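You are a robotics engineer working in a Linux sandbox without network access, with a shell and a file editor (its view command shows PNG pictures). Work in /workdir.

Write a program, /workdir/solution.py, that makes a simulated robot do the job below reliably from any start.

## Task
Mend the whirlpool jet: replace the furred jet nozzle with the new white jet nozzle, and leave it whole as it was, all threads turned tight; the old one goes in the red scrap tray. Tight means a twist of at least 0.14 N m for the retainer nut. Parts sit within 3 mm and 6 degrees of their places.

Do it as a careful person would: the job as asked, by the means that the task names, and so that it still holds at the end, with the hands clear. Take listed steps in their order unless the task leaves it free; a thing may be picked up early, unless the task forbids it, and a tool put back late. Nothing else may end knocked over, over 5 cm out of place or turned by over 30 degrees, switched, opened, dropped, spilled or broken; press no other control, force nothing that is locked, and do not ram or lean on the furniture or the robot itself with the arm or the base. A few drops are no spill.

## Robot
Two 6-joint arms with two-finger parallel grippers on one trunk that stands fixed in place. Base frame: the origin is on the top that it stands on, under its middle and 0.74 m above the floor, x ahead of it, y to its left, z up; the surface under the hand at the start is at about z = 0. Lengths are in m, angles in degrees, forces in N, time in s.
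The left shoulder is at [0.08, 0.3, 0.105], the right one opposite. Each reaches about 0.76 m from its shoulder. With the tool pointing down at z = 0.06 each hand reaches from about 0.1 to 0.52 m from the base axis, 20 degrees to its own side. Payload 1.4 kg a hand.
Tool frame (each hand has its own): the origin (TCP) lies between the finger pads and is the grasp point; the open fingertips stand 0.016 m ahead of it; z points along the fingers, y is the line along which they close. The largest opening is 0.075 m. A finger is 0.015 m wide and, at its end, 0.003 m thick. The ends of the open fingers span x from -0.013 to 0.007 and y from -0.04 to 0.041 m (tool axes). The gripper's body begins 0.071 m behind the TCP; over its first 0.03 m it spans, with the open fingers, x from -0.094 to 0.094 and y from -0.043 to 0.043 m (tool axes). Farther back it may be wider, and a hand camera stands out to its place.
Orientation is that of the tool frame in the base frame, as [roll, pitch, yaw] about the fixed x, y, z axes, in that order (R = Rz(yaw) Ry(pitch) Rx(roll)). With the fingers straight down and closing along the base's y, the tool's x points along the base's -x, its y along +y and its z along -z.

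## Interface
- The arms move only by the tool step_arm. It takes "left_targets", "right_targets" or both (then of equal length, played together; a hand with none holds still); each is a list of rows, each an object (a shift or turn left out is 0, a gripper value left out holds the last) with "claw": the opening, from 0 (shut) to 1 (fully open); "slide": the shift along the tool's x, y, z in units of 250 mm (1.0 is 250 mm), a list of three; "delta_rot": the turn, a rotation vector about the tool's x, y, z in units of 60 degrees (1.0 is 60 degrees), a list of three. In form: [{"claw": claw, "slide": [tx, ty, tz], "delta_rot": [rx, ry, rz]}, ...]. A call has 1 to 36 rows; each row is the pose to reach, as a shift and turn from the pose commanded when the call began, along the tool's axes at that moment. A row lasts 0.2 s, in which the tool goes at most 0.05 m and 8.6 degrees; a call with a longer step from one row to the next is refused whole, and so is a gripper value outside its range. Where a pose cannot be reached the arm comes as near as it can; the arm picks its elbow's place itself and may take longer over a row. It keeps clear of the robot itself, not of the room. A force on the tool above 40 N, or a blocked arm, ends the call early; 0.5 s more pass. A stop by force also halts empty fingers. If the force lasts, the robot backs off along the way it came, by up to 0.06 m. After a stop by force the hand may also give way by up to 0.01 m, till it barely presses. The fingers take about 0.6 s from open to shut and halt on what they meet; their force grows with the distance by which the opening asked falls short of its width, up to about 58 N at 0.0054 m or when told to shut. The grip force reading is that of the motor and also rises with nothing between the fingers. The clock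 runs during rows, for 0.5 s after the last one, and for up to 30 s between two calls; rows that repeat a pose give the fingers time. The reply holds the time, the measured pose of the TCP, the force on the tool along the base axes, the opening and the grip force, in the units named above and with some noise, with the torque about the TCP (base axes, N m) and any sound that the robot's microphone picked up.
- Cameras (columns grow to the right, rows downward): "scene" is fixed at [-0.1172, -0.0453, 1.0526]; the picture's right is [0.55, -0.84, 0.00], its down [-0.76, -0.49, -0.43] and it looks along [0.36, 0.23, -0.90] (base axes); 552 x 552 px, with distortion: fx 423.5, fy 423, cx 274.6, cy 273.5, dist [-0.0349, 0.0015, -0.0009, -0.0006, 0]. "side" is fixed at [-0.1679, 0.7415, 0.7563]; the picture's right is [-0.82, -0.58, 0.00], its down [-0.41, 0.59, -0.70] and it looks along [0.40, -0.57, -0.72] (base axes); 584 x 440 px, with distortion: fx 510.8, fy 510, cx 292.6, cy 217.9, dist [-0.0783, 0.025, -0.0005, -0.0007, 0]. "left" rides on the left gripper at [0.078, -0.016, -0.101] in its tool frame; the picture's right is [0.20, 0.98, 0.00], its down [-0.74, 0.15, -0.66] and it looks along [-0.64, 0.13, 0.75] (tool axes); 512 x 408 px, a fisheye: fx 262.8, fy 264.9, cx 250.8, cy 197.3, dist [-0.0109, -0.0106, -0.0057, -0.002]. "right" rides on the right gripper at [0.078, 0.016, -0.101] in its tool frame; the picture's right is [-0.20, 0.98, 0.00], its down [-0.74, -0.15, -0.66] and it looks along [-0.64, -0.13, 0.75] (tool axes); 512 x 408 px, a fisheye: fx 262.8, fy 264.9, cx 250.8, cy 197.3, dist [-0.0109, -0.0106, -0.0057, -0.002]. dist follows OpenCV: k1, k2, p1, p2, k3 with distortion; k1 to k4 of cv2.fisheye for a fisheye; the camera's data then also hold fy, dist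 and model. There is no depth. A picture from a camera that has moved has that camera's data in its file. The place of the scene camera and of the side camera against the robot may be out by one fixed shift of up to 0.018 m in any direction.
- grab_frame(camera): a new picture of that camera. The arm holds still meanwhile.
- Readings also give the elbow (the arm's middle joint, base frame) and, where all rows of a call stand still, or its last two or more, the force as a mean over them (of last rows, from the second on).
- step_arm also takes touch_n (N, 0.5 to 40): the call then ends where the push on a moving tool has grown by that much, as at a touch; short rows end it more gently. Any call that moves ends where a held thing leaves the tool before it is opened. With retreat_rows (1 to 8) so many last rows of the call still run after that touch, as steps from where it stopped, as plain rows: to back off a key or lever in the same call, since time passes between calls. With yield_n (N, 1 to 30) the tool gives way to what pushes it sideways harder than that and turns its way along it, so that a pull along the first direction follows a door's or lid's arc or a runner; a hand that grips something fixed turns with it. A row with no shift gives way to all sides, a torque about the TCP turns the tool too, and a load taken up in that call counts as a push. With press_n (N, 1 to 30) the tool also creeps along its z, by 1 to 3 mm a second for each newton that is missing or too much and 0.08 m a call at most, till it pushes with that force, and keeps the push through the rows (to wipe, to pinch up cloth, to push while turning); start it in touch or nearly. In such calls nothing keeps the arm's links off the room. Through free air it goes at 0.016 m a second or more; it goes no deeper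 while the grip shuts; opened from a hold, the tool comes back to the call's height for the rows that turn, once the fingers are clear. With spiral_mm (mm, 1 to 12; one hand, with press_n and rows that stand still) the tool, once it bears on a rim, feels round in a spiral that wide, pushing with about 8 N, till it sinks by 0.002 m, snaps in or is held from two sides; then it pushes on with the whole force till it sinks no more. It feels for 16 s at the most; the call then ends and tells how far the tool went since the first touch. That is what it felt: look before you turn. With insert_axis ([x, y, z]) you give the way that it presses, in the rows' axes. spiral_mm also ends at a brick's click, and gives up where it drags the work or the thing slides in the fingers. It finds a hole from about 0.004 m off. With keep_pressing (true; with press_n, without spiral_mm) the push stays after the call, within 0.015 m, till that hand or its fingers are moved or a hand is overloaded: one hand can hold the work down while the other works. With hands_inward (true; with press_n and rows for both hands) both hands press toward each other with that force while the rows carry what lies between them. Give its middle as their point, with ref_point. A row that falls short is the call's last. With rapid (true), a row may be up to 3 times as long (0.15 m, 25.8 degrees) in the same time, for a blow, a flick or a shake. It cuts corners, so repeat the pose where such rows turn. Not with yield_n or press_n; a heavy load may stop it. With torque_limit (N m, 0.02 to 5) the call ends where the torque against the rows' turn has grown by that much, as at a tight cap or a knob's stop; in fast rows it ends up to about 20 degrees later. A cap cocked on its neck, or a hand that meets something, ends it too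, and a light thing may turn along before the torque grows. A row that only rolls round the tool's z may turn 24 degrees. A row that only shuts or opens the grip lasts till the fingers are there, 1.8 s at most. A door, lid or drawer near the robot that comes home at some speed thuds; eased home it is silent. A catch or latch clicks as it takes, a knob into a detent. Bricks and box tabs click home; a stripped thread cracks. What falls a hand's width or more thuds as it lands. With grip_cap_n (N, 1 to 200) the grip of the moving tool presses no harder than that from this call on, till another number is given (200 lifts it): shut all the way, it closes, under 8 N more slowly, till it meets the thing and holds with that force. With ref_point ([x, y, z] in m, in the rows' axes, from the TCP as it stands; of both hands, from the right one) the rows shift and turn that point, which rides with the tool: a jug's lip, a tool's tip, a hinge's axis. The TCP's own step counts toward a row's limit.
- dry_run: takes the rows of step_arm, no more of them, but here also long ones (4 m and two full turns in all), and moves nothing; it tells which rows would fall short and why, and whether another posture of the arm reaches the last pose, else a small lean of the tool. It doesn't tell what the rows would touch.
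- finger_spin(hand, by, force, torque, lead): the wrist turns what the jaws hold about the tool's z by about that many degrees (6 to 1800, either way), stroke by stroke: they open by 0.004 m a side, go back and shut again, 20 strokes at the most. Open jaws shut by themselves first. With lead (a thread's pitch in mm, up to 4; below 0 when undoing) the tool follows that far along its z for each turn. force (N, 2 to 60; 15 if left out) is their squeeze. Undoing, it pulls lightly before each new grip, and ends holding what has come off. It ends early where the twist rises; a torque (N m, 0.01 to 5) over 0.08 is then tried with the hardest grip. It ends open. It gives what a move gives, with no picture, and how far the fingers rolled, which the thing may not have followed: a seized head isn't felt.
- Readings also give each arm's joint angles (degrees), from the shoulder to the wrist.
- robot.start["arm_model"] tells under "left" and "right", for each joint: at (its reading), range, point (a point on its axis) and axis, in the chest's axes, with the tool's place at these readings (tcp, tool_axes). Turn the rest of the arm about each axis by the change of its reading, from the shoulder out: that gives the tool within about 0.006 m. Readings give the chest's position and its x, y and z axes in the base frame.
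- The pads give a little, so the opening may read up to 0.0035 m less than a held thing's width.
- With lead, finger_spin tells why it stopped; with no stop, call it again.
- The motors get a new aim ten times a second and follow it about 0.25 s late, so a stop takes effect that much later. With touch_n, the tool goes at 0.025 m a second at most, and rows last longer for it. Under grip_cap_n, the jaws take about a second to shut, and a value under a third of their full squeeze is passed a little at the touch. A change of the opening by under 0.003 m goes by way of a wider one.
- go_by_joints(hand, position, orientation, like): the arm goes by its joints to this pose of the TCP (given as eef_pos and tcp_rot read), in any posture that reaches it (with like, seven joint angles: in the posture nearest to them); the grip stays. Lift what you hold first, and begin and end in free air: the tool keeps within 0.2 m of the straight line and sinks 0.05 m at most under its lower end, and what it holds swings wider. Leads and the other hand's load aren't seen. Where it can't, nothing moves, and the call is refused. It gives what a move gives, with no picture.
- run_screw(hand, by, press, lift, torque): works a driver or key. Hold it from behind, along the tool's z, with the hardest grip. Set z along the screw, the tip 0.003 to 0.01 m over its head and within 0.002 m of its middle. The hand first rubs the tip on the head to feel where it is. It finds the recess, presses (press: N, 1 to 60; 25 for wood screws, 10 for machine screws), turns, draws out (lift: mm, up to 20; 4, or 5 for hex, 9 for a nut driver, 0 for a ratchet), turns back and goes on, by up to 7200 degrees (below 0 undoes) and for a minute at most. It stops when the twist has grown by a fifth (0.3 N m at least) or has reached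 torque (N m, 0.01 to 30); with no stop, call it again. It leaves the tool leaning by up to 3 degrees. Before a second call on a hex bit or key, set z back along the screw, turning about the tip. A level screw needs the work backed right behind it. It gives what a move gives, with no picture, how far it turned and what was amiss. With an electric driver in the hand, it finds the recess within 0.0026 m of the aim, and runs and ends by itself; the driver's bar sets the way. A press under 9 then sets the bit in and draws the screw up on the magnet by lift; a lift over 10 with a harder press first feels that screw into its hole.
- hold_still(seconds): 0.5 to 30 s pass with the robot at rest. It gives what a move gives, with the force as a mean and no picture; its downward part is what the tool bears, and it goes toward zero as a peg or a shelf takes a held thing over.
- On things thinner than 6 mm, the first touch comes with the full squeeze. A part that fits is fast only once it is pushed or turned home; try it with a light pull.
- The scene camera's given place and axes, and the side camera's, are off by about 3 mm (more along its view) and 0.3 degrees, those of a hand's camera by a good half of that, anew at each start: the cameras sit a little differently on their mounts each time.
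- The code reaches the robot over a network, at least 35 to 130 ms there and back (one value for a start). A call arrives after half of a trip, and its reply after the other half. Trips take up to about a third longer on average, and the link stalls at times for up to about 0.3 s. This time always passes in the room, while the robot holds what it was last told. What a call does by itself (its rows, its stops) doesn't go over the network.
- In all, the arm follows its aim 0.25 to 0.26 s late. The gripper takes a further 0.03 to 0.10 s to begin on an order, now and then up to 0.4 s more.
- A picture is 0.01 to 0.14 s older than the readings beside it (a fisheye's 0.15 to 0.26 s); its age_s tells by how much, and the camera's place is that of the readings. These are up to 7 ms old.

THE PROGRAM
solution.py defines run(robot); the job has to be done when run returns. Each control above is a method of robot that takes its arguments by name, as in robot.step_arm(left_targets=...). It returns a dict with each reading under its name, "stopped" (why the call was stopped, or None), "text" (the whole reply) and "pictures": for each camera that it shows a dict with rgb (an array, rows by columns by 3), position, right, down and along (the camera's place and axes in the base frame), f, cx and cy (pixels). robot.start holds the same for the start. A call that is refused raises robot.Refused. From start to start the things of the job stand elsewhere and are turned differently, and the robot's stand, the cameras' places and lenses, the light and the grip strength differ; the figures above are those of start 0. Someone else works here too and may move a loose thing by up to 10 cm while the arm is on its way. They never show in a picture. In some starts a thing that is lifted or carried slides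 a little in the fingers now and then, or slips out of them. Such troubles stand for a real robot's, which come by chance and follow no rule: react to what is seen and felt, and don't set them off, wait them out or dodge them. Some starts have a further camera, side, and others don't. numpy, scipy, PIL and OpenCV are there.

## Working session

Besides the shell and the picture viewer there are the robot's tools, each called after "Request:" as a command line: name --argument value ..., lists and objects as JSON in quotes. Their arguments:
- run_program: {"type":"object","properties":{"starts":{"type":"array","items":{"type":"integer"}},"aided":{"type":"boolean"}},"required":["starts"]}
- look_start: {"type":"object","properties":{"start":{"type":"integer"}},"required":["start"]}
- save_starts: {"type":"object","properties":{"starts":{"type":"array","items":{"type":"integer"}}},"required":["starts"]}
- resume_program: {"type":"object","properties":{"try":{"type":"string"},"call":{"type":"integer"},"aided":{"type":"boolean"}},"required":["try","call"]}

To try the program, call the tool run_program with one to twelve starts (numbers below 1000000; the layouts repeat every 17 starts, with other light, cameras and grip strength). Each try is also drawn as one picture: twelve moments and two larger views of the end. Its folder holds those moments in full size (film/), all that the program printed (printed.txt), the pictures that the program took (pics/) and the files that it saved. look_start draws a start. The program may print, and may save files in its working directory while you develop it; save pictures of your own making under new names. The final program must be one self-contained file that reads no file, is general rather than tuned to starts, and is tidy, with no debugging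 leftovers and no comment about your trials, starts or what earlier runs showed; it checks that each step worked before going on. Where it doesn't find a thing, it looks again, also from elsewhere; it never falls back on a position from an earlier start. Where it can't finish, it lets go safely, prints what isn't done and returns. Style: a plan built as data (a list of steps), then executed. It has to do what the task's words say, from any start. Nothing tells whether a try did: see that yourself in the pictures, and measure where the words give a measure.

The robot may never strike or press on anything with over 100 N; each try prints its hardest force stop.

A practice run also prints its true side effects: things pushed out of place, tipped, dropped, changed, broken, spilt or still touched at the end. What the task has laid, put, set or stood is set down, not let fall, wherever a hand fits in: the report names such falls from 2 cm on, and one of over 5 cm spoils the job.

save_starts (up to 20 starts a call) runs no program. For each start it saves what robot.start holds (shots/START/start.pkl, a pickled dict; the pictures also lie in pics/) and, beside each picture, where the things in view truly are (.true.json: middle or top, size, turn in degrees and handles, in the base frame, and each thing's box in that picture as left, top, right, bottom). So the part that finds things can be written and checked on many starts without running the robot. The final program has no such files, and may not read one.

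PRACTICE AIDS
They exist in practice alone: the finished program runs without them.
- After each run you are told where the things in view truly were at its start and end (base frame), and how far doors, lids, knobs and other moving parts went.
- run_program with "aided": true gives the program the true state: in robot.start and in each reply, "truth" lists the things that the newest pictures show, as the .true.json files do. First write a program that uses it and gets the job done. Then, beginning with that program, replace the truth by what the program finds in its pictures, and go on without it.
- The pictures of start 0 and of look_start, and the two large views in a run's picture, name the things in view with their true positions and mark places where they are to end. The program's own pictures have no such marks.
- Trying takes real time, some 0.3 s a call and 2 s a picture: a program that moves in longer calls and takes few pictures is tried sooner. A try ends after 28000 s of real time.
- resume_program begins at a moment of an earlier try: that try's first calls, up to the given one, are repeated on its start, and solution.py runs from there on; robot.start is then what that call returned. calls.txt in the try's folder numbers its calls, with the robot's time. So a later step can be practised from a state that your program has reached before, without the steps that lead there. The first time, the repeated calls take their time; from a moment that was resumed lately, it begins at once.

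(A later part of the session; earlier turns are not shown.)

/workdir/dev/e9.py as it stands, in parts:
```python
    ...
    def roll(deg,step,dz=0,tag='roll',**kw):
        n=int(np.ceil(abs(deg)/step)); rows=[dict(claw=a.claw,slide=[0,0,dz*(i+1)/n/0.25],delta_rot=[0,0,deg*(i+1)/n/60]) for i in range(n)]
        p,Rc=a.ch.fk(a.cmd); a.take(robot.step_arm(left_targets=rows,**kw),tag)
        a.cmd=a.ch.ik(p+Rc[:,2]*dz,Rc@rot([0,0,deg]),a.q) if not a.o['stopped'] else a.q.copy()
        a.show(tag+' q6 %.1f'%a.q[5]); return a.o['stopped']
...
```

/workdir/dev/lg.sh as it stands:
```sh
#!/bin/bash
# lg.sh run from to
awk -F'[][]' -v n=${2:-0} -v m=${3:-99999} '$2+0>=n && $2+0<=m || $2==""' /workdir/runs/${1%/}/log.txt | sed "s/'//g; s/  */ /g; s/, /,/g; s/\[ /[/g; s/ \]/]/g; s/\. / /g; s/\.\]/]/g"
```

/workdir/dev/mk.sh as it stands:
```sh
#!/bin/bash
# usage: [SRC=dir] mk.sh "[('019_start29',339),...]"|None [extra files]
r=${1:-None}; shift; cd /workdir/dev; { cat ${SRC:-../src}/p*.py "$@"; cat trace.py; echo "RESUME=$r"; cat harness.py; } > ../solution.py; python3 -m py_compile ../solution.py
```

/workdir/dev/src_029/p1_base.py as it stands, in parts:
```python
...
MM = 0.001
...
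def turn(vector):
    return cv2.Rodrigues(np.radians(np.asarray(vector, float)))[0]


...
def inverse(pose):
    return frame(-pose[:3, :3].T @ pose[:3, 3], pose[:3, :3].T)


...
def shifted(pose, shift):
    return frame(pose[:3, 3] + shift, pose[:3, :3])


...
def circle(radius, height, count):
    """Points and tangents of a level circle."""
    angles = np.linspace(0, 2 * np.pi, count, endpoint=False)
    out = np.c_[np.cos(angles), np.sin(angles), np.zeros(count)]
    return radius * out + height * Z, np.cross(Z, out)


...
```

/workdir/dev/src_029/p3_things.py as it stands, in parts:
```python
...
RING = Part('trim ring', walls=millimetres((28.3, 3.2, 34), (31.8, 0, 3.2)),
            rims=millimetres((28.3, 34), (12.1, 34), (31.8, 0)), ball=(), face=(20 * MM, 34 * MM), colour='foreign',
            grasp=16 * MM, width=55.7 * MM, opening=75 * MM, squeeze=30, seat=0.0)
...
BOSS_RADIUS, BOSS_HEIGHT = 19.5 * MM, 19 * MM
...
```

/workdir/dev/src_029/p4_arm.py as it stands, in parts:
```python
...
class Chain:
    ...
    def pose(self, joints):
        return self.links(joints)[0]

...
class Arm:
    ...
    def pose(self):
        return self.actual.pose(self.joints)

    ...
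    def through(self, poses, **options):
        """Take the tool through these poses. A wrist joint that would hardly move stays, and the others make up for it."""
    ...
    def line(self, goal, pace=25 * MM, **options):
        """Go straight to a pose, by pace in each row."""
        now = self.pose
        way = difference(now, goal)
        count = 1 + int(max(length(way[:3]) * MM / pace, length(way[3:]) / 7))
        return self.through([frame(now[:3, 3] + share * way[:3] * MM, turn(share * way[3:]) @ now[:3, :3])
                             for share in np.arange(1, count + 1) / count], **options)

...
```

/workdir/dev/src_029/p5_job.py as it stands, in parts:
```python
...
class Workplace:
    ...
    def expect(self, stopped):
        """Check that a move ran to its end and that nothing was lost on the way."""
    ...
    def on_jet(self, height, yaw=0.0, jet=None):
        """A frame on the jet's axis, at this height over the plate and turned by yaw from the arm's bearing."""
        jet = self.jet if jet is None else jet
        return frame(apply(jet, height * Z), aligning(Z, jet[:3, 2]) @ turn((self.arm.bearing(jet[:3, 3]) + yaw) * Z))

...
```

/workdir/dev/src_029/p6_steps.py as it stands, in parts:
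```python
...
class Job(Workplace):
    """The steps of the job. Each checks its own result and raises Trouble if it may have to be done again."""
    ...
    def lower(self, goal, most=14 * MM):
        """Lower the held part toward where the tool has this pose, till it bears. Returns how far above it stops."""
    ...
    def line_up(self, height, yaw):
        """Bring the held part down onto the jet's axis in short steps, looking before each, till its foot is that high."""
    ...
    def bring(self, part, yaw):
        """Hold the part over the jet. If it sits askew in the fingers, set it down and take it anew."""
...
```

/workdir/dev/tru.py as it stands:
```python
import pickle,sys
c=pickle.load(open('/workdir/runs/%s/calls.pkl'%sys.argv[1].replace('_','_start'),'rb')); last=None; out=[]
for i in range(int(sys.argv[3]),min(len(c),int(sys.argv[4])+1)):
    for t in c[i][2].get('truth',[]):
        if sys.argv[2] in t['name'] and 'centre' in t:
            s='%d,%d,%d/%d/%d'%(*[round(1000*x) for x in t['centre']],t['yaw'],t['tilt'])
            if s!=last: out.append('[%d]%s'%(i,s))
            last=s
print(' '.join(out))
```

```bash
cd /workdir && dev/lg.sh 029_start55 228 300 | cut -c1-190 | sed -E 's/ N\[[^ ]* [^ ]* [^ ]*//; s/ R\[[0-9]+ [0-9]+ 17[^ ]*//; s/ [FT]\[[^ ]* [^ ]* [^ ]*//g' | grep -v "in_hand"; python3 dev/tru.py 029_55 "white jet" 240 300
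```

```text
[228] mv t313 n9 <[250.9 297.3 94.7] z[0.5 0.5] y179> lag [-0.5 -1.1 -1.2 0.6 0 -0] F [-1.1 0.8 -3.7] Tz -0.03 w 31.8 
[229] look S[280 137 61]/-90/0 W[386 8 18]/63/0
[229] fit_part (furred nozzle) -> (<[251.5 298.4 1.7] z[0.6 -0.2] y0>,0.707)
[229] in_tray () -> True
[229] ===== seat the white nozzle
[230] plan_grip (white nozzle) -> (<[387.1 5.8 -0.2] z[0 0] y-42>,<[0 0 40] z[0 0] y180>)
[234] mv t319 n17 <[385.2 3.7 99.5] z[5.6 -5.6] y137> lag [-0.2 1 -1.7 1.1 -0.2 -0.3] F [-10 8.8 -4.7] Tz 0.04 w 75.1 
[236] mv t320 n5 <[386.7 6.8 81.1] z[4.9 -4.1] y137> lag [-0.6 -0.4 0.5 -0 0.5 0.1] F [-3.5 2.5 0.8] Tz -0.02 w 75.1 
[237] look S[280 137 61]/-90/0 W[386 8 18]/63/0
[237] fit_part (white nozzle) -> (<[388.4 7.3 -0.6] z[-0.1 0] y0>,0.652)
[237] confirm (white nozzle) -> True
[238] plan_grip (white nozzle) -> (<[388.4 7.3 -0.6] z[0 0] y-42>,<[0 0 40] z[0 0] y180>)
[241] mv t323 n5 <[387.1 7.2 82.6] z[3.7 -3] y138> lag [-0.7 0.1 -1.1 0.4 -0.1 0.2] F [-9.2 7.3 -2.9] Tz -0.01 w 54.0 
[243] mv t325 n6 <[388.6 5.8 63.1] z[0.8 -0.5] y138> lag [-0.7 -0.1 -0.7 0.6 0.1 0.1] F [-6 4.4 -1.5] Tz -0.04 w 32.0 
[244] look S[280 137 61]/-90/0 W[386 8 18]/63/0
[244] fit_part (white nozzle) -> (<[387.6 7.5 0.1] z[-0 0.1] y0>,0.782)
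[246] mv t327 n5 <[388.1 6.7 62.7] z[0.3 -0.1] y138> lag [-0.7 -0.1 -1 0.8 0.1 0.2] F [-9.1 7.2 -2.5] Tz -0.02 w 32.0 
[248] mv t329 n8 <[386 7.6 32.6] z[-0.7 0.8] y138> lag [-0.5 -2.6 0.7 0 0.1 0] F [7 -6.9 1.1] Tz 0.01 w 32.0 
[250] mv t331 n5 <[386.3 8.1 32.9] z[-0.7 0.8] y138> lag [-0.7 -2.6 -0.3 0.4 0.1 0.1] F [5.7 -5.7 -0.5] Tz -0.05 w 32.0 
[252] mv t332 n5 <[386 8.1 33] z[-0.7 0.9] y138> lag [-0.4 -2.7 -0.2 0.2 0.1 0.2] F [1.5 -1.7 -1.9] Tz -0.01 w 32.0 
[254] mv t334 n5 <[387.5 6.8 35.8] z[-0.2 0.6] y138> lag [-0.4 -2.5 -0.8 0.4 0 0.1] F [-1.1 0.6 -3.3] Tz -0.04 w 32.0 
[255] mv t337 n5 <[388.3 6 40] z[0.2 0.1] y138> lag [-0.5 -2 -0.5 0.3 0.1 0.1] F [1.1 -1.4 -2] Tz 0.03 w 13.7 
[257] mv t339 n8 <[386.8 6.3 65] z[1.8 -1.2] y137> lag [-0.5 -2.1 -1.7 1 0.1 0.1] F [-1.6 1.6 -4.1] Tz 0.02 w 13.7 
[258] look S[280 137 61]/-90/0 W[386 8 44]/62/2
[258] fit_part (white nozzle) -> (<[387.2 6.1 28] z[-1.6 1.5] y-42>,0.712)
[261] mv t342 n7 <[390 4.5 128.9] z[16.8 -14.9] y138> lag [-0.2 -1.2 0.2 1.4 0.1 0] F [5 -4.6 2.8] Tz -0.02 w 13.7 
[263] mv t345 n11 <[275.5 142.9 128.5] z[-1.2 1.2] y143> lag [-0.7 -1.5 0.5 -1 -0 -0] F [4.8 -5.2 2.8] Tz 0.05 w 13.7 
[264] look S[280 137 61]/-90/0 W[273 143 110]/68/1
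[264] fit_part (white nozzle) -> (<[274.5 143.9 89.8] z[1.2 -0.8] y-37>,0.771)
[264] jet <[281.5 138.5 55.8] z[-0.1 0.9] y-0> held <[-7.4 5.2 35.6] z[1.5 -1.8] y-37>
[266] mv t347 n7 <[283.9 137.6 124.7] z[1.2 -1.3] y144> lag [-0.6 -1.4 0.4 0.9 -0.5 0.1] F [5.4 -5.1 2.7] Tz 0.00 w 13.7 
[267] look S[280 137 61]/-90/0 W[282 137 106]/68/2
[267] fit_part (white nozzle) -> (<[283.5 137.5 87.6] z[-0.6 1.3] y-36>,0.756)
[267] jet <[281.9 137.9 55.8] z[-0 0.7] y-0> held <[2 -0.8 31.7] z[-1 0.8] y-36>
[269] mv t349 n6 <[281.7 138 120.6] z[0.3 -0.6] y143> lag [-0.2 0.5 0.6 0.3 0 0.2] F [-0.3 0.1 2.8] Tz -0.01 w 13.7 
[270] look S[280 137 61]/-90/0 W[280 139 103]/68/1
[270] fit_part (white nozzle) -> (<[280.6 138.5 83.5] z[0.3 0.6] y-36>,0.796)
[270] jet <[280.5 137.6 55.4] z[0.1 0.5] y-0> held <[0.4 0.5 28.1] z[-0.3 0.4] y-36>
[272] mv t352 n7 <[281 138 114.7] z[-0.1 -0.2] y143> lag [-0 0.2 0.7 -0.1 0.1 0.2] F [-0.5 1.1 1.8] Tz 0.06 w 13.7 
[273] look S[280 137 61]/-90/0 W[279 139 97]/68/1
[273] fit_part (white nozzle) -> (<[279.8 138.3 77.3] z[0.7 0.2] y-37>,0.762)
[273] jet <[280.8 136.9 55.1] z[-0.2 0.8] y-0> held <[-0.6 1 22.2] z[0.4 -0.3] y-36>
[275] mv t354 n7 <[281.4 137.5 110.3] z[0.4 -0.5] y143> lag [0 -1.6 0.8 -0.2 -0 0.1] F [6 -4 2.4] Tz 0.05 w 13.7 
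[277] mv t356 n7 <[281.3 137 104.7] z[0.5 -0.7] y143> lag [0 -0.6 0.5 0.1 0.2 0.1] F [3.5 -2.2 2.7] Tz 0.01 w 13.7 
[279] mv t358 n7 <[281.7 137.4 101] z[0.5 -0.7] y143> lag [-0.2 0.4 0.8 -0.2 0.1 0.1] F [1.3 -1 4.2] Tz -0.02 w 13.7 
[281] mv t360 n6 <[281.4 137.1 100.8] z[0.5 -0.7] y143> lag [-0 0.4 1.4 -0.8 0.1 0.1] F [3.2 -2.5 7.5] Tz 0.01 w 13.7 
[281] lower () -> -0.000698
[282] mv t361 n2 <[281.6 137.8 101.3] z[0.4 -0.7] y143> lag [-0.2 -0.7 -0.1 0.2 0.1 0.1] F [-0.6 -0.2 0.1] Tz 0.04 w 13.7 
[283] mv t362 n3 <[281.5 137.7 101.4] z[0.4 -0.7] y143> lag [-0.2 -0.7 -0 0.2 0.1 0] F [-0.7 0.2 -0.7] Tz 0.00 w 32.1 
[285] mv t364 n6 <[280.6 138.9 121.1] z[0 -0.4] y143> lag [-0.3 -0.8 -1 0.4 0.1 0.2] F [-3 1.8 -4.1] Tz 0.01 w 32.1 
[286] look S[280 137 61]/-90/0 W[280 138 83]/68/0
[286] jet <[280.9 137.9 56.1] z[0.3 0.1] y-0> held 
[286] fit_part (white nozzle) -> (<[281.6 137.6 64] z[0.1 0.2] y-37>,0.404)
[286] see_fitted (white nozzle) -> (0.269,0.00616,0.198)
[286] sits (white nozzle) -> True
[286] ===== screw the retainer nut on tight
[287] plan_grip (retainer nut) -> (<[196.8 -8.2 2.4] z[0 0] y-67>,<[0 0 20.5] z[0 0] y180>)
[291] mv t368 n5 <[279.5 140.3 128.4] z[-0.4 -0.1] y143> lag [-0.2 -0.8 -1.2 0.6 0.1 0.1] F [-2.9 1.5 -4.1] Tz 0.01 w 74.8 
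[293] mv t371 n11 <[196.9 -6.3 131.5] z[0.2 -0.2] y113> lag [-0 0.9 -1.4 0.7 0.6 0.3] F [-3.6 9.2 -4.5] Tz 0.02 w 74.8 
[295] mv t372 n6 <[197.9 -9.6 86.1] z[0.4 -0.8] y113> lag [0.1 0.7 0.4 0.6 0.2 0.1] F [0.1 -0.4 2.5] Tz 0.02 w 74.8 
[296] look S[280 137 61]/-90/0 W[280 138 83]/68/0
[296] fit_part (retainer nut) -> (<[196.5 -7.2 1.7] z[-0.2 0.3] y0>,0.614)
[296] confirm (retainer nut) -> True
[297] plan_grip (retainer nut) -> (<[196.5 -7.2 1.7] z[0 0] y-67>,<[0 0 20.5] z[0 0] y180>)
[300] mv t375 n5 <[196.9 -5.5 87] z[-0 0.2] y113> lag [-0.2 0.6 -1.3 0.6 0 0.3] F [-3.4 7.1 -2.6] Tz 0.00 w 67.8 
[240]386,8,18/63/0 [255]387,8,19/62/0 [257]386,8,44/62/2 [261]393,2,109/61/23 [263]273,143,110/68/1 [266]282,137,106/68/2 [268]282,138,106/68/2 [269]280,139,103/68/1 [272]279,139,97/68/1 [275]280,139,92/68/1 [277]280,138,87/68/1 [279]280,138,83/68/1 [283]280,138,83/68/0
```

```bash
cd /workdir && dev/lg.sh 029_start57 476 500 | cut -c1-190 | sed -E 's/ W\[[^ ]* [^ ]* [^ ]*//; s/ R\[[0-9]+ [0-9]+ 17.*//' ; python3 dev/tru.py 029_57 "retainer" 340 412;  python3 dev/tru.py 029_57 "retainer" 476 500; python3 dev/tru.py 029_57 "white jet" 340 500; grep -n "def patch" -A6 src/p1_base.py; grep -n "def circle" -A6 src/p1_base.py; cat dev/harness.py
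```

```text
[477] mv t564 n7 <[280.2 335.9 100.7] z[0.7 0] y-75> lag [-0.8 -0.8 0.9 0.2 -0.3 0.1] F [1.9 0.3 2.6] Tz -0.04 w 47.4 
[479] mv t566 n6 <[281.4 334.1 96.2] z[0.9 -1.3] y-74> lag [-0.8 -0.3 1 0.1 -0 -0.6] F [1.3 -1 3.5] Tz 0.04 w 47.4 
[481] mv t569 n7 <[281.2 334.6 96] z[1.1 -0.9] y-75> lag [-0.6 -0.6 1.8 -0.8 1.3 -0.6] F [3.2 0.6 8.3] Tz 0.02 w 47.4 
[481] lower () -> 0.00683
[483] mv t572 n16 <[282 334.6 96.2] z[1 -1.2] y-74> lag [-0.4 -0.1 -0.4 -0.7 0.8 -0.5] F [-3.9 -2.4 -0.5] Tz 0.08 w 47.4 
[485] mv t576 n16 <[283.5 334.2 96.3] z[1.1 -1.2] y-74> lag [-0.4 -0.1 -0.4 -0.6 0.8 -0.7] F [-5.5 -2.3 -0.7] Tz 0.08 w 47.4 
[487] mv t580 n16 <[284.6 334 96.2] z[1.3 -1.2] y-74> lag [-0.3 -0 -0.5 -0.4 0.9 -0.5] F [-5 -2.2 -0.8] Tz 0.06 w 47.4 
[489] mv t584 n16 <[280.8 335.3 91.6] z[-0 -0.6] y-74> lag [-0.2 -0.3 -1.2 -0.5 -0.2 -0.5] F [-5.7 -1.9 -3.3] Tz 0.07 w 47.7 
[489] rub () -> True
[491] mv t586 n7 <[279.6 336.1 89.6] z[0.7 -0.3] y-74> lag [-0.7 -1.3 1.5 -0.6 -0 -0.3] F [5.6 1.3 5.5] Tz -0.05 w 47.4 
[491] lower () -> 0.000382
[494] mv t597 n34 <[280.6 335.5 87.9] z[0.2 -0.5] y95> lag [-0.1 -1.3 1.5 0.3 0.4 -0.2] F [4.8 -0.3 3.9] Tz 0.02 w 47.4 
[495] mv t598 n2 <[280.7 335.9 87.8] z[0.2 -0.6] y96> lag [-0.3 -0.8 -0 0.5 -0 -0.5] F [-2 -0.3 -1.7] Tz 0.14 w 47.4 
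[496] mv t599 n3 <[283.1 335.8 87.7] z[0.7 -0.6] y95> lag [-0.3 -0.9 -0 1 0 -0.5] F [-2.6 -0.5 -2] Tz 0.04 w 68.5 
[499] mv t607 n30 <[282.3 335.4 90.2] z[0 -0.5] y-73> lag [-0.8 -2 1.3 0.7 0.4 -1] F [4.8 0.6 1.8] Tz 0.07 w 68.5 
[340]281,337,98/-47/0 [341]281,337,96/-47/1 [344]281,337,90/-47/1 [346]282,335,87/-47/2 [350]283,335,87/-47/2 [352]283,334,87/-47/1 [354]284,334,87/-47/2 [356]285,334,87/-47/1 [358]283,337,107/-47/2 [361]281,337,101/-47/1 [363]280,337,101/-47/1 [364]281,337,96/-47/1 [367]283,338,106/-47/1 [370]282,335,100/-47/2 [373]281,337,96/-47/1 [376]281,337,90/-47/1 [378]281,337,87/-47/2 [382]282,337,87/-47/1 [384]282,337,87/-46/2 [386]283,336,87/-46/2 [388]284,335,87/-46/2 [390]282,337,106/-47/1 [393]281,336,101/-47/1 [396]281,337,95/-47/1 [398]281,337,94/-47/1 [399]281,337,90/-47/1 [400]281,337,89/-47/1 [401]282,337,87/-47/1 [407]283,337,87/-46/1 [409]284,336,87/-46/1 [411]285,335,87/-46/1
[476]281,337,97/-37/1 [477]280,337,92/-37/1 [479]282,335,87/-36/1 [485]284,335,87/-36/1 [487]285,335,87/-36/1 [489]280,337,82/-35/1 [491]280,337,80/-35/0 [493]280,337,79/-144/0 [494]280,337,79/135/0
[340]281,337,83/172/0 [354]281,336,83/172/3 [356]281,336,84/172/3 [358]281,337,83/172/0 [388]281,337,83/172/1 [390]281,337,83/172/0 [411]281,336,84/173/4 [414]281,337,83/172/0 [487]281,336,83/173/2 [489]281,337,83/173/0
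108:def patch(middle, reach, step):
109-    """Level places round a point."""
110-    offsets = grid(span(reach, step), span(reach, step), [0.0])
111-    return middle + offsets[length(offsets) <= reach + 1e-9]
112-
113-
114-def circle(radius, height, count):
114:def circle(radius, height, count):
115-    """Points and tangents of a level circle."""
116-    angles = np.linspace(0, 2 * np.pi, count, endpoint=False)
117-    out = np.c_[np.cos(angles), np.sin(angles), np.zeros(count)]
118-    return radius * out + height * Z, np.cross(Z, out)
119-
120-

# ---- development harness ----
import pickle as _pk, sys as _sys, traceback as _tb
class _Rec:
    def __init__(s,robot,past):
        s.robot=robot; s.Refused=robot.Refused; s.past=past; s.calls=[past[0] if past else ('start',{},robot.start)]; s.start=s.calls[0][2]
    def __getattr__(s,name):
        def f(**kw):
            i=len(s.calls)
            if i<len(s.past):
                if s.past[i][0]!=name: raise RuntimeError('replay differs at %d: %s %s'%(i,name,s.past[i][0]))
                o=s.past[i][2]
            else: o=getattr(s.robot,name)(**kw)
            s.calls.append((name,kw,o)); return o
        return f
_run=run
def run(robot):
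    global REC
    past=[]
    for name,call in RESUME or []:
        past=_pk.load(open('/workdir/runs/%s/calls.pkl'%name,'rb'))[:call+1]
        if np.abs(np.array(past[-1][2].get('left_eef_pos',9))-robot.start['left_eef_pos']).max()<0.002 and abs(past[-1][2]['t']-robot.start['t'])<3: break
    else:
        if RESUME: raise RuntimeError('no record fits')
    REC=r=_Rec(robot,past); out=_sys.stdout; f=open('log.txt','w',buffering=1)
    class W:
        new=True
        def write(s,t):
            if s.new and t: f.write('[%d] '%(len(r.calls)-1))
            f.write(t); s.new=t.endswith('\n')
        def flush(s): pass
    _sys.stdout=W()
    try: _run(r)
    except Exception: _tb.print_exc(file=f); _tb.print_exc(limit=-2,file=out)
    finally:
        _sys.stdout=out; f.close(); _pk.dump(r.calls,open('calls.pkl','wb'))
```

```bash
cd /workdir && grep -n "snap the trim" runs/029_start59/log.txt; dev/lg.sh 029_start59 485 500 | grep -E "jet <|mv" | cut -c1-120; dev/lg.sh 029_start56 295 345 | grep -E "=====|jet <" | cut -c1-120
cat > dev/x_rub.py <<'EOF'

def _rubA(self, goal, above):
    for n,radius in enumerate(np.arange(1.5, 5) * MM):
        path = [shifted(goal, point) for point in circle(radius, above - 3.5 * MM, 12)[0]]
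        self.expect(self.arm.through(path, free=False))
        if self.arm.pose[2, 3] - goal[2, 3] < above - 2 * MM:
            return n+1
    return 0
def _rubB(self, goal, above, press=3.5, r0=1.0):
    for loop in range(8):
        radius = (r0 + 0.15 * loop) * MM
        points = np.roll(circle(radius, above - press * MM, 12)[0], -1, 0) - radius * X
        self.expect(self.arm.through([shifted(goal, turn(135 * loop * Z) @ point) for point in points], free=False))
        if self.arm.pose[2, 3] - goal[2, 3] < above - 2 * MM:
            return loop+1
    return 0
_ins=Job.insert
def _insert(self, part, yaw, entry, depth, slack):
    if len(REC.calls)<len(REC.past)-70 : return _ins(self, part, yaw, entry, depth, slack)
    self.bring(part, yaw)
    rng=np.random.default_rng(1)
    for k in range(8):
        off=turn(rng.uniform(0,360)*Z)@X*rng.uniform(0.3,1.5)*MM
        for name,f in (('A',_rubA),('B',_rubB),('C',lambda s,g,a:_rubB(s,g,a,5.5,1.0))):
            self.line_up(entry + 3 * MM, yaw)
            goal=self.on_jet(depth, yaw) @ inverse(self.in_hand)
            d=turn(rng.uniform(0,360)*Z)@X*2.8*MM
            top=(entry-depth) if part==RING else (BOSS_HEIGHT-depth)
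            self.expect(self.arm.line(shifted(goal,d+(entry-depth+2*MM)*Z),3*MM))
            above=self.lower(shifted(goal,d+(top-3*MM)*Z),3*MM)+top-3*MM
            if above<top-2*MM: print('XP',part.name,name,'in at once %.1f'%((above-top)*1000)); continue
            print('XP',part.name,name,'off',off[:2]*1000,'above %.1f'%((above-top)*1000),'loops',f(self,shifted(goal,off),above))
    raise RuntimeError('done')
Job.insert=_insert
EOF
```

```text
395:[466] ===== snap the trim ring on
[485] mv t654 n10 <[178.7 128.6 24.9] z[-0.4 0.3] y131> lag [0 -0.1 1.6 -1.5 0.2 -0] F [1.8 0.1 2.4] Tz -0.01 w 74.8 
[486] mv t657 n5 <[178.4 128.8 24.8] z[-0.4 0.3] y131> lag [0.1 -0 1.5 -1.5 0.3 0] F [1.1 -0.4 3.3] Tz -0.01 w 54.7 
[488] mv t659 n8 <[177.1 131.8 52.5] z[-1.3 1.4] y131> lag [0 -1.7 -0.3 -0.8 0.3 0.1] F [-1.1 0.6 -4] Tz 0.07 w 54.7 
[492] mv t662 n8 <[178.1 131.2 142.1] z[-1.1 1] y131> lag [-0.2 -1.1 0.3 -0.7 0.4 0.1] F [-1.4 -0.9 -3.9] Tz 0.06 w 54.7
[494] mv t665 n11 <[231.8 285.5 142.1] z[0.4 -0.3] y177> lag [-0.2 -1.1 2 -1.3 0.2 -0.5] F [4.5 -1.9 2.7] Tz 0.09 w 54.7
[495] jet <[231 284.8 54.8] z[-0.4 0.8] y1> held <[1.7 0.4 61.8] z[0.2 -0.6] y-4>
[497] mv t669 n12 <[231.3 286.6 123.6] z[0.9 -0.5] y177> lag [-0.4 -1 2 -1.4 -0.7 -0.7] F [3.7 -1 2] Tz 0.07 w 54.7 
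[498] jet <[231.2 284.2 55.1] z[-0.7 1.2] y1> held <[1.8 1.6 42.5] z[0 -0.7] y-4>
[500] mv t672 n7 <[231 286.2 118.8] z[1.2 -0.9] y177> lag [-0.5 -0.8 1.9 -1.3 -0.8 -0.1] F [4.9 -2.1 2.6] Tz -0.01 w 54.
[316] jet <[231.4 286.9 56.2] z[-0.8 -0.3] y0> held <[2.6 -9.9 58.3] z[-0.3 1.6] y91>
[319] jet <[231.7 287.6 56.1] z[-1.1 -0.6] y0> held <[2.1 -5.6 42] z[-0.7 1.8] y90>
[322] jet <[231.6 286.7 56] z[-1.1 -0.6] y-0> held <[2.4 -4 35.2] z[-0.4 1.4] y92>
[325] jet <[231.4 286.7 56.3] z[-1.4 -0.7] y-0> held <[1.6 -1.1 30] z[0.2 0.3] y91>
[328] jet <[231.5 287 56.8] z[-1.7 -0.6] y0> held <[1.5 -1.4 40.4] z[-0.4 0.3] y91>
[331] jet <[231.6 287.2 56] z[-1.5 -0.4] y-0> held <[1.8 -2.4 36.3] z[-0.3 0.4] y91>
[334] jet <[231.3 287.7 56.2] z[-1.3 -0.7] y-0> held <[1.5 -2 31.6] z[-0.5 0.5] y91>
[337] jet <[231.4 287.7 56.4] z[-1.4 -0.6] y0> held <[0.3 -0.9 39.5] z[-0.2 0.1] y91>
[340] jet <[231.8 287.1 56.2] z[-1.2 -0.5] y0> held <[0.5 -0.8 34.5] z[-0.4 0.1] y91>
[343] jet <[231.6 287 55.9] z[-1.2 -0.4] y0> held <[1.8 -1.4 30.1] z[-0.1 0.3] y91>
```

```bash
cd /workdir && dev/lg.sh 029_start56 308 346 | cut -c1-170 | sed -E 's/ W\[[^ ]* [^ ]* [^ ]*//; s/ R\[[0-9]+ [0-9]+ 17.*//' | grep -v fit_part; SRC=src_029 dev/mk.sh "[('029_start56',316),('029_start59',495),('029_start57',333)]" x_rub.py
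```

```text
[308] mv t382 n8 <[126.3 127.6 56.4] z[0.4 -0.6] y111> lag [0.4 -1.1 -0.3 0.9 -0.5 0.2] F [-0.8 0.4 -3.9] Tz 0.04 w 47.4 
[309] look S[230 287 61]/-90/0 N[128 137 42]/-179/0
[309] in_hand <[3.3 0.5 23] z[-0.1 0.1] y179>
[312] mv t385 n8 <[126.2 131.1 140.1] z[0.4 -0] y111> lag [0.2 0.4 -0.3 0.2 -0.5 0.4] F [0 4.2 -3.1] Tz -0.07 w 47.4 
[315] mv t392 n27 <[232.4 281.2 137.3] z[1 -1] y-90> lag [-1.6 -0.4 0.4 2 0.9 -1.1] F [3.9 -0.7 2.3] Tz 0.01 w 47.4 
[316] look S[230 287 61]/-90/0 N[232 276 124]/-20/2
[316] in_hand <[3.3 0.5 23] z[-0.1 0.1] y179>
[316] jet <[231.4 286.9 56.2] z[-0.8 -0.3] y0> held <[2.6 -9.9 58.3] z[-0.3 1.6] y91>
[318] mv t396 n12 <[231.8 286.5 120.7] z[1.7 -0.9] y-90> lag [0.1 -0.4 1.1 0.1 2.1 0.2] F [3.7 -0.8 2.9] Tz 0.04 w 47.4 
[319] look S[230 287 61]/-90/0 N[232 281 108]/-21/3
[319] in_hand <[3.3 0.5 23] z[-0.1 0.1] y179>
[319] jet <[231.7 287.6 56.1] z[-1.1 -0.6] y0> held <[2.1 -5.6 42] z[-0.7 1.8] y90>
[321] mv t399 n8 <[232.2 286.6 114.3] z[1.4 -0.5] y-89> lag [0.2 0 1.1 0 1.9 0] F [1.4 1.3 2.4] Tz -0.06 w 47.4 
[322] look S[230 287 61]/-90/0 N[232 282 102]/-19/2
[322] in_hand <[3.3 0.5 23] z[-0.1 0.1] y179>
[322] jet <[231.6 286.7 56] z[-1.1 -0.6] y-0> held <[2.4 -4 35.2] z[-0.4 1.4] y92>
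[324] mv t401 n7 <[231.2 289.1 109.1] z[1.2 0.7] y-90> lag [0.5 -0 1 0.1 0.8 -0.8] F [2 1.6 2.8] Tz 0.05 w 47.4 
[325] look S[230 287 61]/-90/0 N[231 285 96]/-20/2
[325] in_hand <[3.3 0.5 23] z[-0.1 0.1] y179>
[325] jet <[231.4 286.7 56.3] z[-1.4 -0.7] y-0> held <[1.6 -1.1 30] z[0.2 0.3] y91>
[327] mv t404 n8 <[230.5 289.1 120] z[2 0.5] y-89> lag [0.1 -0.4 -0.6 1.2 -0.1 -0.1] F [-0.1 -0.7 -3.9] Tz -0.03 w 47.4 
[328] look S[230 287 61]/-90/0 N[230 284 107]/-20/3
[328] in_hand <[3.3 0.5 23] z[-0.1 0.1] y179>
[328] jet <[231.5 287 56.8] z[-1.7 -0.6] y0> held <[1.5 -1.4 40.4] z[-0.4 0.3] y91>
[330] mv t407 n7 <[230.9 289.1 114.3] z[1.7 0.2] y-89> lag [-0 0.5 1.2 0 -0.1 -0.9] F [0.2 -1.5 2.7] Tz 0.04 w 47.4 
[331] look S[230 287 61]/-90/0 N[231 284 102]/-20/2
[331] in_hand <[3.9 0.2 22] z[-0 0.2] y179>
[331] jet <[231.6 287.2 56] z[-1.5 -0.4] y-0> held <[1.8 -2.4 36.3] z[-0.3 0.4] y91>
[333] mv t409 n7 <[230.9 290.1 109.7] z[1.7 0.3] y-90> lag [-0 0.1 1.3 -0.1 0.9 -0.7] F [1.8 -1.3 2.7] Tz 0.06 w 47.4 
[334] look S[230 287 61]/-90/0 N[231 285 97]/-20/2
[334] in_hand <[3.9 0.2 22] z[-0 0.2] y179>
[334] jet <[231.3 287.7 56.2] z[-1.3 -0.7] y-0> held <[1.5 -2 31.6] z[-0.5 0.5] y91>
[336] mv t412 n7 <[229.6 290.9 117.6] z[1.4 0.6] y-90> lag [0.1 0.2 -0.7 1.2 0.9 0] F [-1 -1.6 -3.4] Tz -0.03 w 47.4 
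[337] look S[230 287 61]/-90/0 N[229 286 105]/-20/2
[337] in_hand <[3.9 0.2 22] z[-0 0.2] y179>
[337] jet <[231.4 287.7 56.4] z[-1.4 -0.6] y0> held <[0.3 -0.9 39.5] z[-0.2 0.1] y91>
[339] mv t414 n6 <[230.1 290.8 112.7] z[1.5 0.5] y-90> lag [-0 0.2 1.1 0.1 -0.2 0.1] F [1.8 -0.3 3] Tz -0.04 w 47.4 
[340] look S[230 287 61]/-90/0 N[230 286 100]/-20/2
[340] in_hand <[3.9 0.2 22] z[-0 0.2] y179>
[340] jet <[231.8 287.1 56.2] z[-1.2 -0.5] y0> held <[0.5 -0.8 34.5] z[-0.4 0.1] y91>
[342] mv t417 n6 <[231.6 290.6 108.1] z[1.2 0.3] y-90> lag [0 0.4 1.1 0.2 -0.1 0.1] F [0.1 -0.4 2.8] Tz -0.02 w 47.4 
[343] look S[230 287 61]/-90/0 N[231 285 95]/-20/2
[343] in_hand <[3.9 0.2 22] z[-0 0.2] y179>
[343] jet <[231.6 287 55.9] z[-1.2 -0.4] y0> held <[1.8 -1.4 30.1] z[-0.1 0.3] y91>
[345] mv t419 n7 <[231 290.3 103.4] z[1.3 0] y-89> lag [0 -0.6 1.1 0.1 -0 0.1] F [3.9 0.2 2.2] Tz -0.05 w 47.4 
```

Request:
resume_program --try "029_start57" --call 333 --aided true

```text
start 57: the program crashed; ended at 401 s after 0 calls; force stops 0; side effects: jet nut is still touched; picture: runs/030_start57/film.png
truly, at the start (base frame, m): white jet nozzle middle [0.287, 0.216, 0.018], turned 140.0 degrees; retainer nut middle [0.28, 0.337, 0.074], turned -90.0 degrees; chrome trim ring middle [0.28, 0.337, 0.073], turned -90.0 degrees; furred jet nozzle middle [0.28, 0.337, 0.083], turned -90.0 degrees; jet scrap top [0.212, 0.489, 0.004], turned -95.0 degrees; drain cover middle [0.41, -0.283, 0.004], turned -90.0 degrees; jet leaflet middle [0.524, 0.312, 0.133], turned -93.0 degrees; drain leaflet middle [0.594, -0.193, 0.133], turned -90.0 degrees; spacer block middle [0.195, -0.153, 0.007], turned 0.0 degrees; blue mosaic tile middle [0.358, 0.047, 0.006], turned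 -86.0 degrees; blue mosaic tile middle [0.438, 0.047, 0.006], turned -92.0 degrees; white mosaic tile middle [0.358, -0.038, 0.006], turned -87.0 degrees; green mosaic tile middle [0.438, -0.038, 0.006], turned -88.0 degrees; red scrap tray middle [0.212, 0.489, 0.013], turned -95.0 degrees; white mosaic tile middle [0.278, 0.047, 0.006], turned -93.0 degrees; green mosaic tile middle [0.278, -0.038, 0.006], turned -95.0 degrees
truly, at the end (base frame, m): white jet nozzle middle [0.281, 0.337, 0.083], turned 172.0 degrees; retainer nut middle [0.276, 0.332, 0.124], turned -48.0 degrees; chrome trim ring middle [0.205, 0.185, 0.017], turned -140.0 degrees; furred jet nozzle middle [0.19, 0.49, 0.022], turned -154.0 degrees; jet scrap top [0.212, 0.49, 0.004], turned -95.0 degrees; drain cover middle [0.41, -0.283, 0.004], turned -90.0 degrees; red scrap tray middle [0.212, 0.49, 0.013], turned -95.0 degrees; drain leaflet middle [0.594, -0.193, 0.133], turned -90.0 degrees; jet leaflet middle [0.524, 0.312, 0.133], turned -93.0 degrees; spacer block middle [0.195, -0.153, 0.007], turned 0.0 degrees; white mosaic tile middle [0.358, -0.038, 0.006], turned -87.0 degrees; green mosaic tile middle [0.438, -0.038, 0.006], turned -88.0 degrees; green mosaic tile middle [0.278, -0.038, 0.006], turned -95.0 degrees; white mosaic tile middle [0.278, 0.047, 0.006], turned -93.0 degrees; hair basket middle [0.2, 0.047, 0.023], turned -90.0 degrees; blue mosaic tile middle [0.358, 0.047, 0.006], turned -86.0 degrees
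Traceback (most recent call last):
  File "solution.py", line 1822, in run
    if RESUME: raise RuntimeError('no record fits')
               ^^^^^^^^^^^^^^^^^^^^^^^^^^^^^^^^^^^^
RuntimeError: no record fits
```

```bash
cd /workdir && SRC=src_029 dev/mk.sh "[('029_start56',315),('029_start59',494),('029_start57',332)]" x_rub.py
```

```text
(no output)
```

Request:
resume_program --try "029_start57" --call 332 --aided true

```text
start 57: the program ran to its end; ended at 1354 s after 774 calls; force stops 0; side effects: jet nut is still touched; picture: runs/031_start57/film.png
truly, at the start (base frame, m): white jet nozzle middle [0.287, 0.216, 0.018], turned 140.0 degrees; retainer nut middle [0.28, 0.337, 0.074], turned -90.0 degrees; chrome trim ring middle [0.28, 0.337, 0.073], turned -90.0 degrees; furred jet nozzle middle [0.28, 0.337, 0.083], turned -90.0 degrees; jet scrap top [0.212, 0.489, 0.004], turned -95.0 degrees; drain cover middle [0.41, -0.283, 0.004], turned -90.0 degrees; jet leaflet middle [0.524, 0.312, 0.133], turned -93.0 degrees; drain leaflet middle [0.594, -0.193, 0.133], turned -90.0 degrees; spacer block middle [0.195, -0.153, 0.007], turned 0.0 degrees; blue mosaic tile middle [0.358, 0.047, 0.006], turned -86.0 degrees; blue mosaic tile middle [0.438, 0.047, 0.006], turned -92.0 degrees; white mosaic tile middle [0.358, -0.038, 0.006], turned -87.0 degrees; green mosaic tile middle [0.438, -0.038, 0.006], turned -88.0 degrees; red scrap tray middle [0.212, 0.489, 0.013], turned -95.0 degrees; white mosaic tile middle [0.278, 0.047, 0.006], turned -93.0 degrees; green mosaic tile middle [0.278, -0.038, 0.006], turned -95.0 degrees
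truly, at the end (base frame, m): white jet nozzle middle [0.281, 0.331, 0.082], turned 170.0 degrees; retainer nut middle [0.281, 0.331, 0.091], turned -48.0 degrees; chrome trim ring middle [0.205, 0.185, 0.017], turned -140.0 degrees; furred jet nozzle middle [0.19, 0.49, 0.022], turned -154.0 degrees; jet scrap top [0.212, 0.49, 0.004], turned -95.0 degrees; drain cover middle [0.41, -0.283, 0.004], turned -90.0 degrees; red scrap tray middle [0.212, 0.49, 0.013], turned -95.0 degrees; drain leaflet middle [0.594, -0.193, 0.133], turned -90.0 degrees; jet leaflet middle [0.524, 0.312, 0.133], turned -93.0 degrees; spacer block middle [0.195, -0.153, 0.007], turned 0.0 degrees; white mosaic tile middle [0.358, -0.038, 0.006], turned -87.0 degrees; green mosaic tile middle [0.438, -0.038, 0.006], turned -88.0 degrees; white mosaic tile middle [0.278, 0.047, 0.006], turned -93.0 degrees; hair basket middle [0.2, 0.047, 0.023], turned -90.0 degrees; green mosaic tile middle [0.278, -0.038, 0.006], turned -95.0 degrees; blue mosaic tile middle [0.358, 0.047, 0.006], turned -86.0 degrees
Traceback (most recent call last):
  File "solution.py", line 1621, in screw_on
    self.insert(part, STROKE, BOSS_HEIGHT + 8 * MM, part.seat + 6 * MM, 5 * MM)
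    ~~~~~~~~~~~^^^^^^^^^^^^^^^^^^^^^^^^^^^^^^^^^^^^^^^^^^^^^^^^^^^^^^^^^^^^^^^^
  File "solution.py", line 1750, in _insert
    raise RuntimeError('done')
RuntimeError: done
```

```bash
cd /workdir; grep -h XP runs/031_*/log.txt | sed 's/  */ /g'; tail -3 runs/031_*/log.txt | cut -c1-150
```

```text
[363] XP retainer nut A off [-1.4 -0.1] above 9.3 loops 4
[384] XP retainer nut B off [-1.4 -0.1] above 8.3 loops 4
[403] XP retainer nut C in at once -5.4
[440] XP retainer nut A in at once -4.7
[479] XP retainer nut B off [-1.1 0.6] above 1.7 loops 2
[517] XP retainer nut C off [-1.1 0.6] above 9.6 loops 0
[536] XP retainer nut A in at once -4.7
[578] XP retainer nut B off [ 0. -0.9] above 1.5 loops 0
[595] XP retainer nut C off [ 0. -0.9] above 9.1 loops 2
[618] XP retainer nut A off [-0.4 0.1] above 6.5 loops 0
[656] XP retainer nut B off [-0.4 0.1] above 9.1 loops 0
[691] XP retainer nut C off [-0.4 0.1] above 9.4 loops 2
[723] XP retainer nut A off [ 0. -0.6] above 6.4 loops 0
[754] XP retainer nut B off [ 0. -0.6] above 6.1 loops 0
[801] XP retainer nut C off [ 0. -0.6] above 8.4 loops 0
[840] XP retainer nut A off [-0.1 -0.9] above 9.3 loops 4
[869] XP retainer nut B off [-0.1 -0.9] above 8.8 loops 0
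[918] XP retainer nut C off [-0.1 -0.9] above 6.0 loops 0
[959] XP retainer nut A off [-0.4 -0. ] above 6.0 loops 0
[1006] XP retainer nut B off [-0.4 -0. ] above 7.6 loops 0
[1037] XP retainer nut C off [-0.4 -0. ] above 6.2 loops 0
[1058] XP retainer nut A off [ 0.3 -0.2] above 9.4 loops 0
[1089] XP retainer nut B off [ 0.3 -0.2] above 6.0 loops 0
[1106] XP retainer nut C off [ 0.3 -0.2] above 9.2 loops 2
  File "solution.py", line 1750, in _insert
    raise RuntimeError('done')
RuntimeError: done
```

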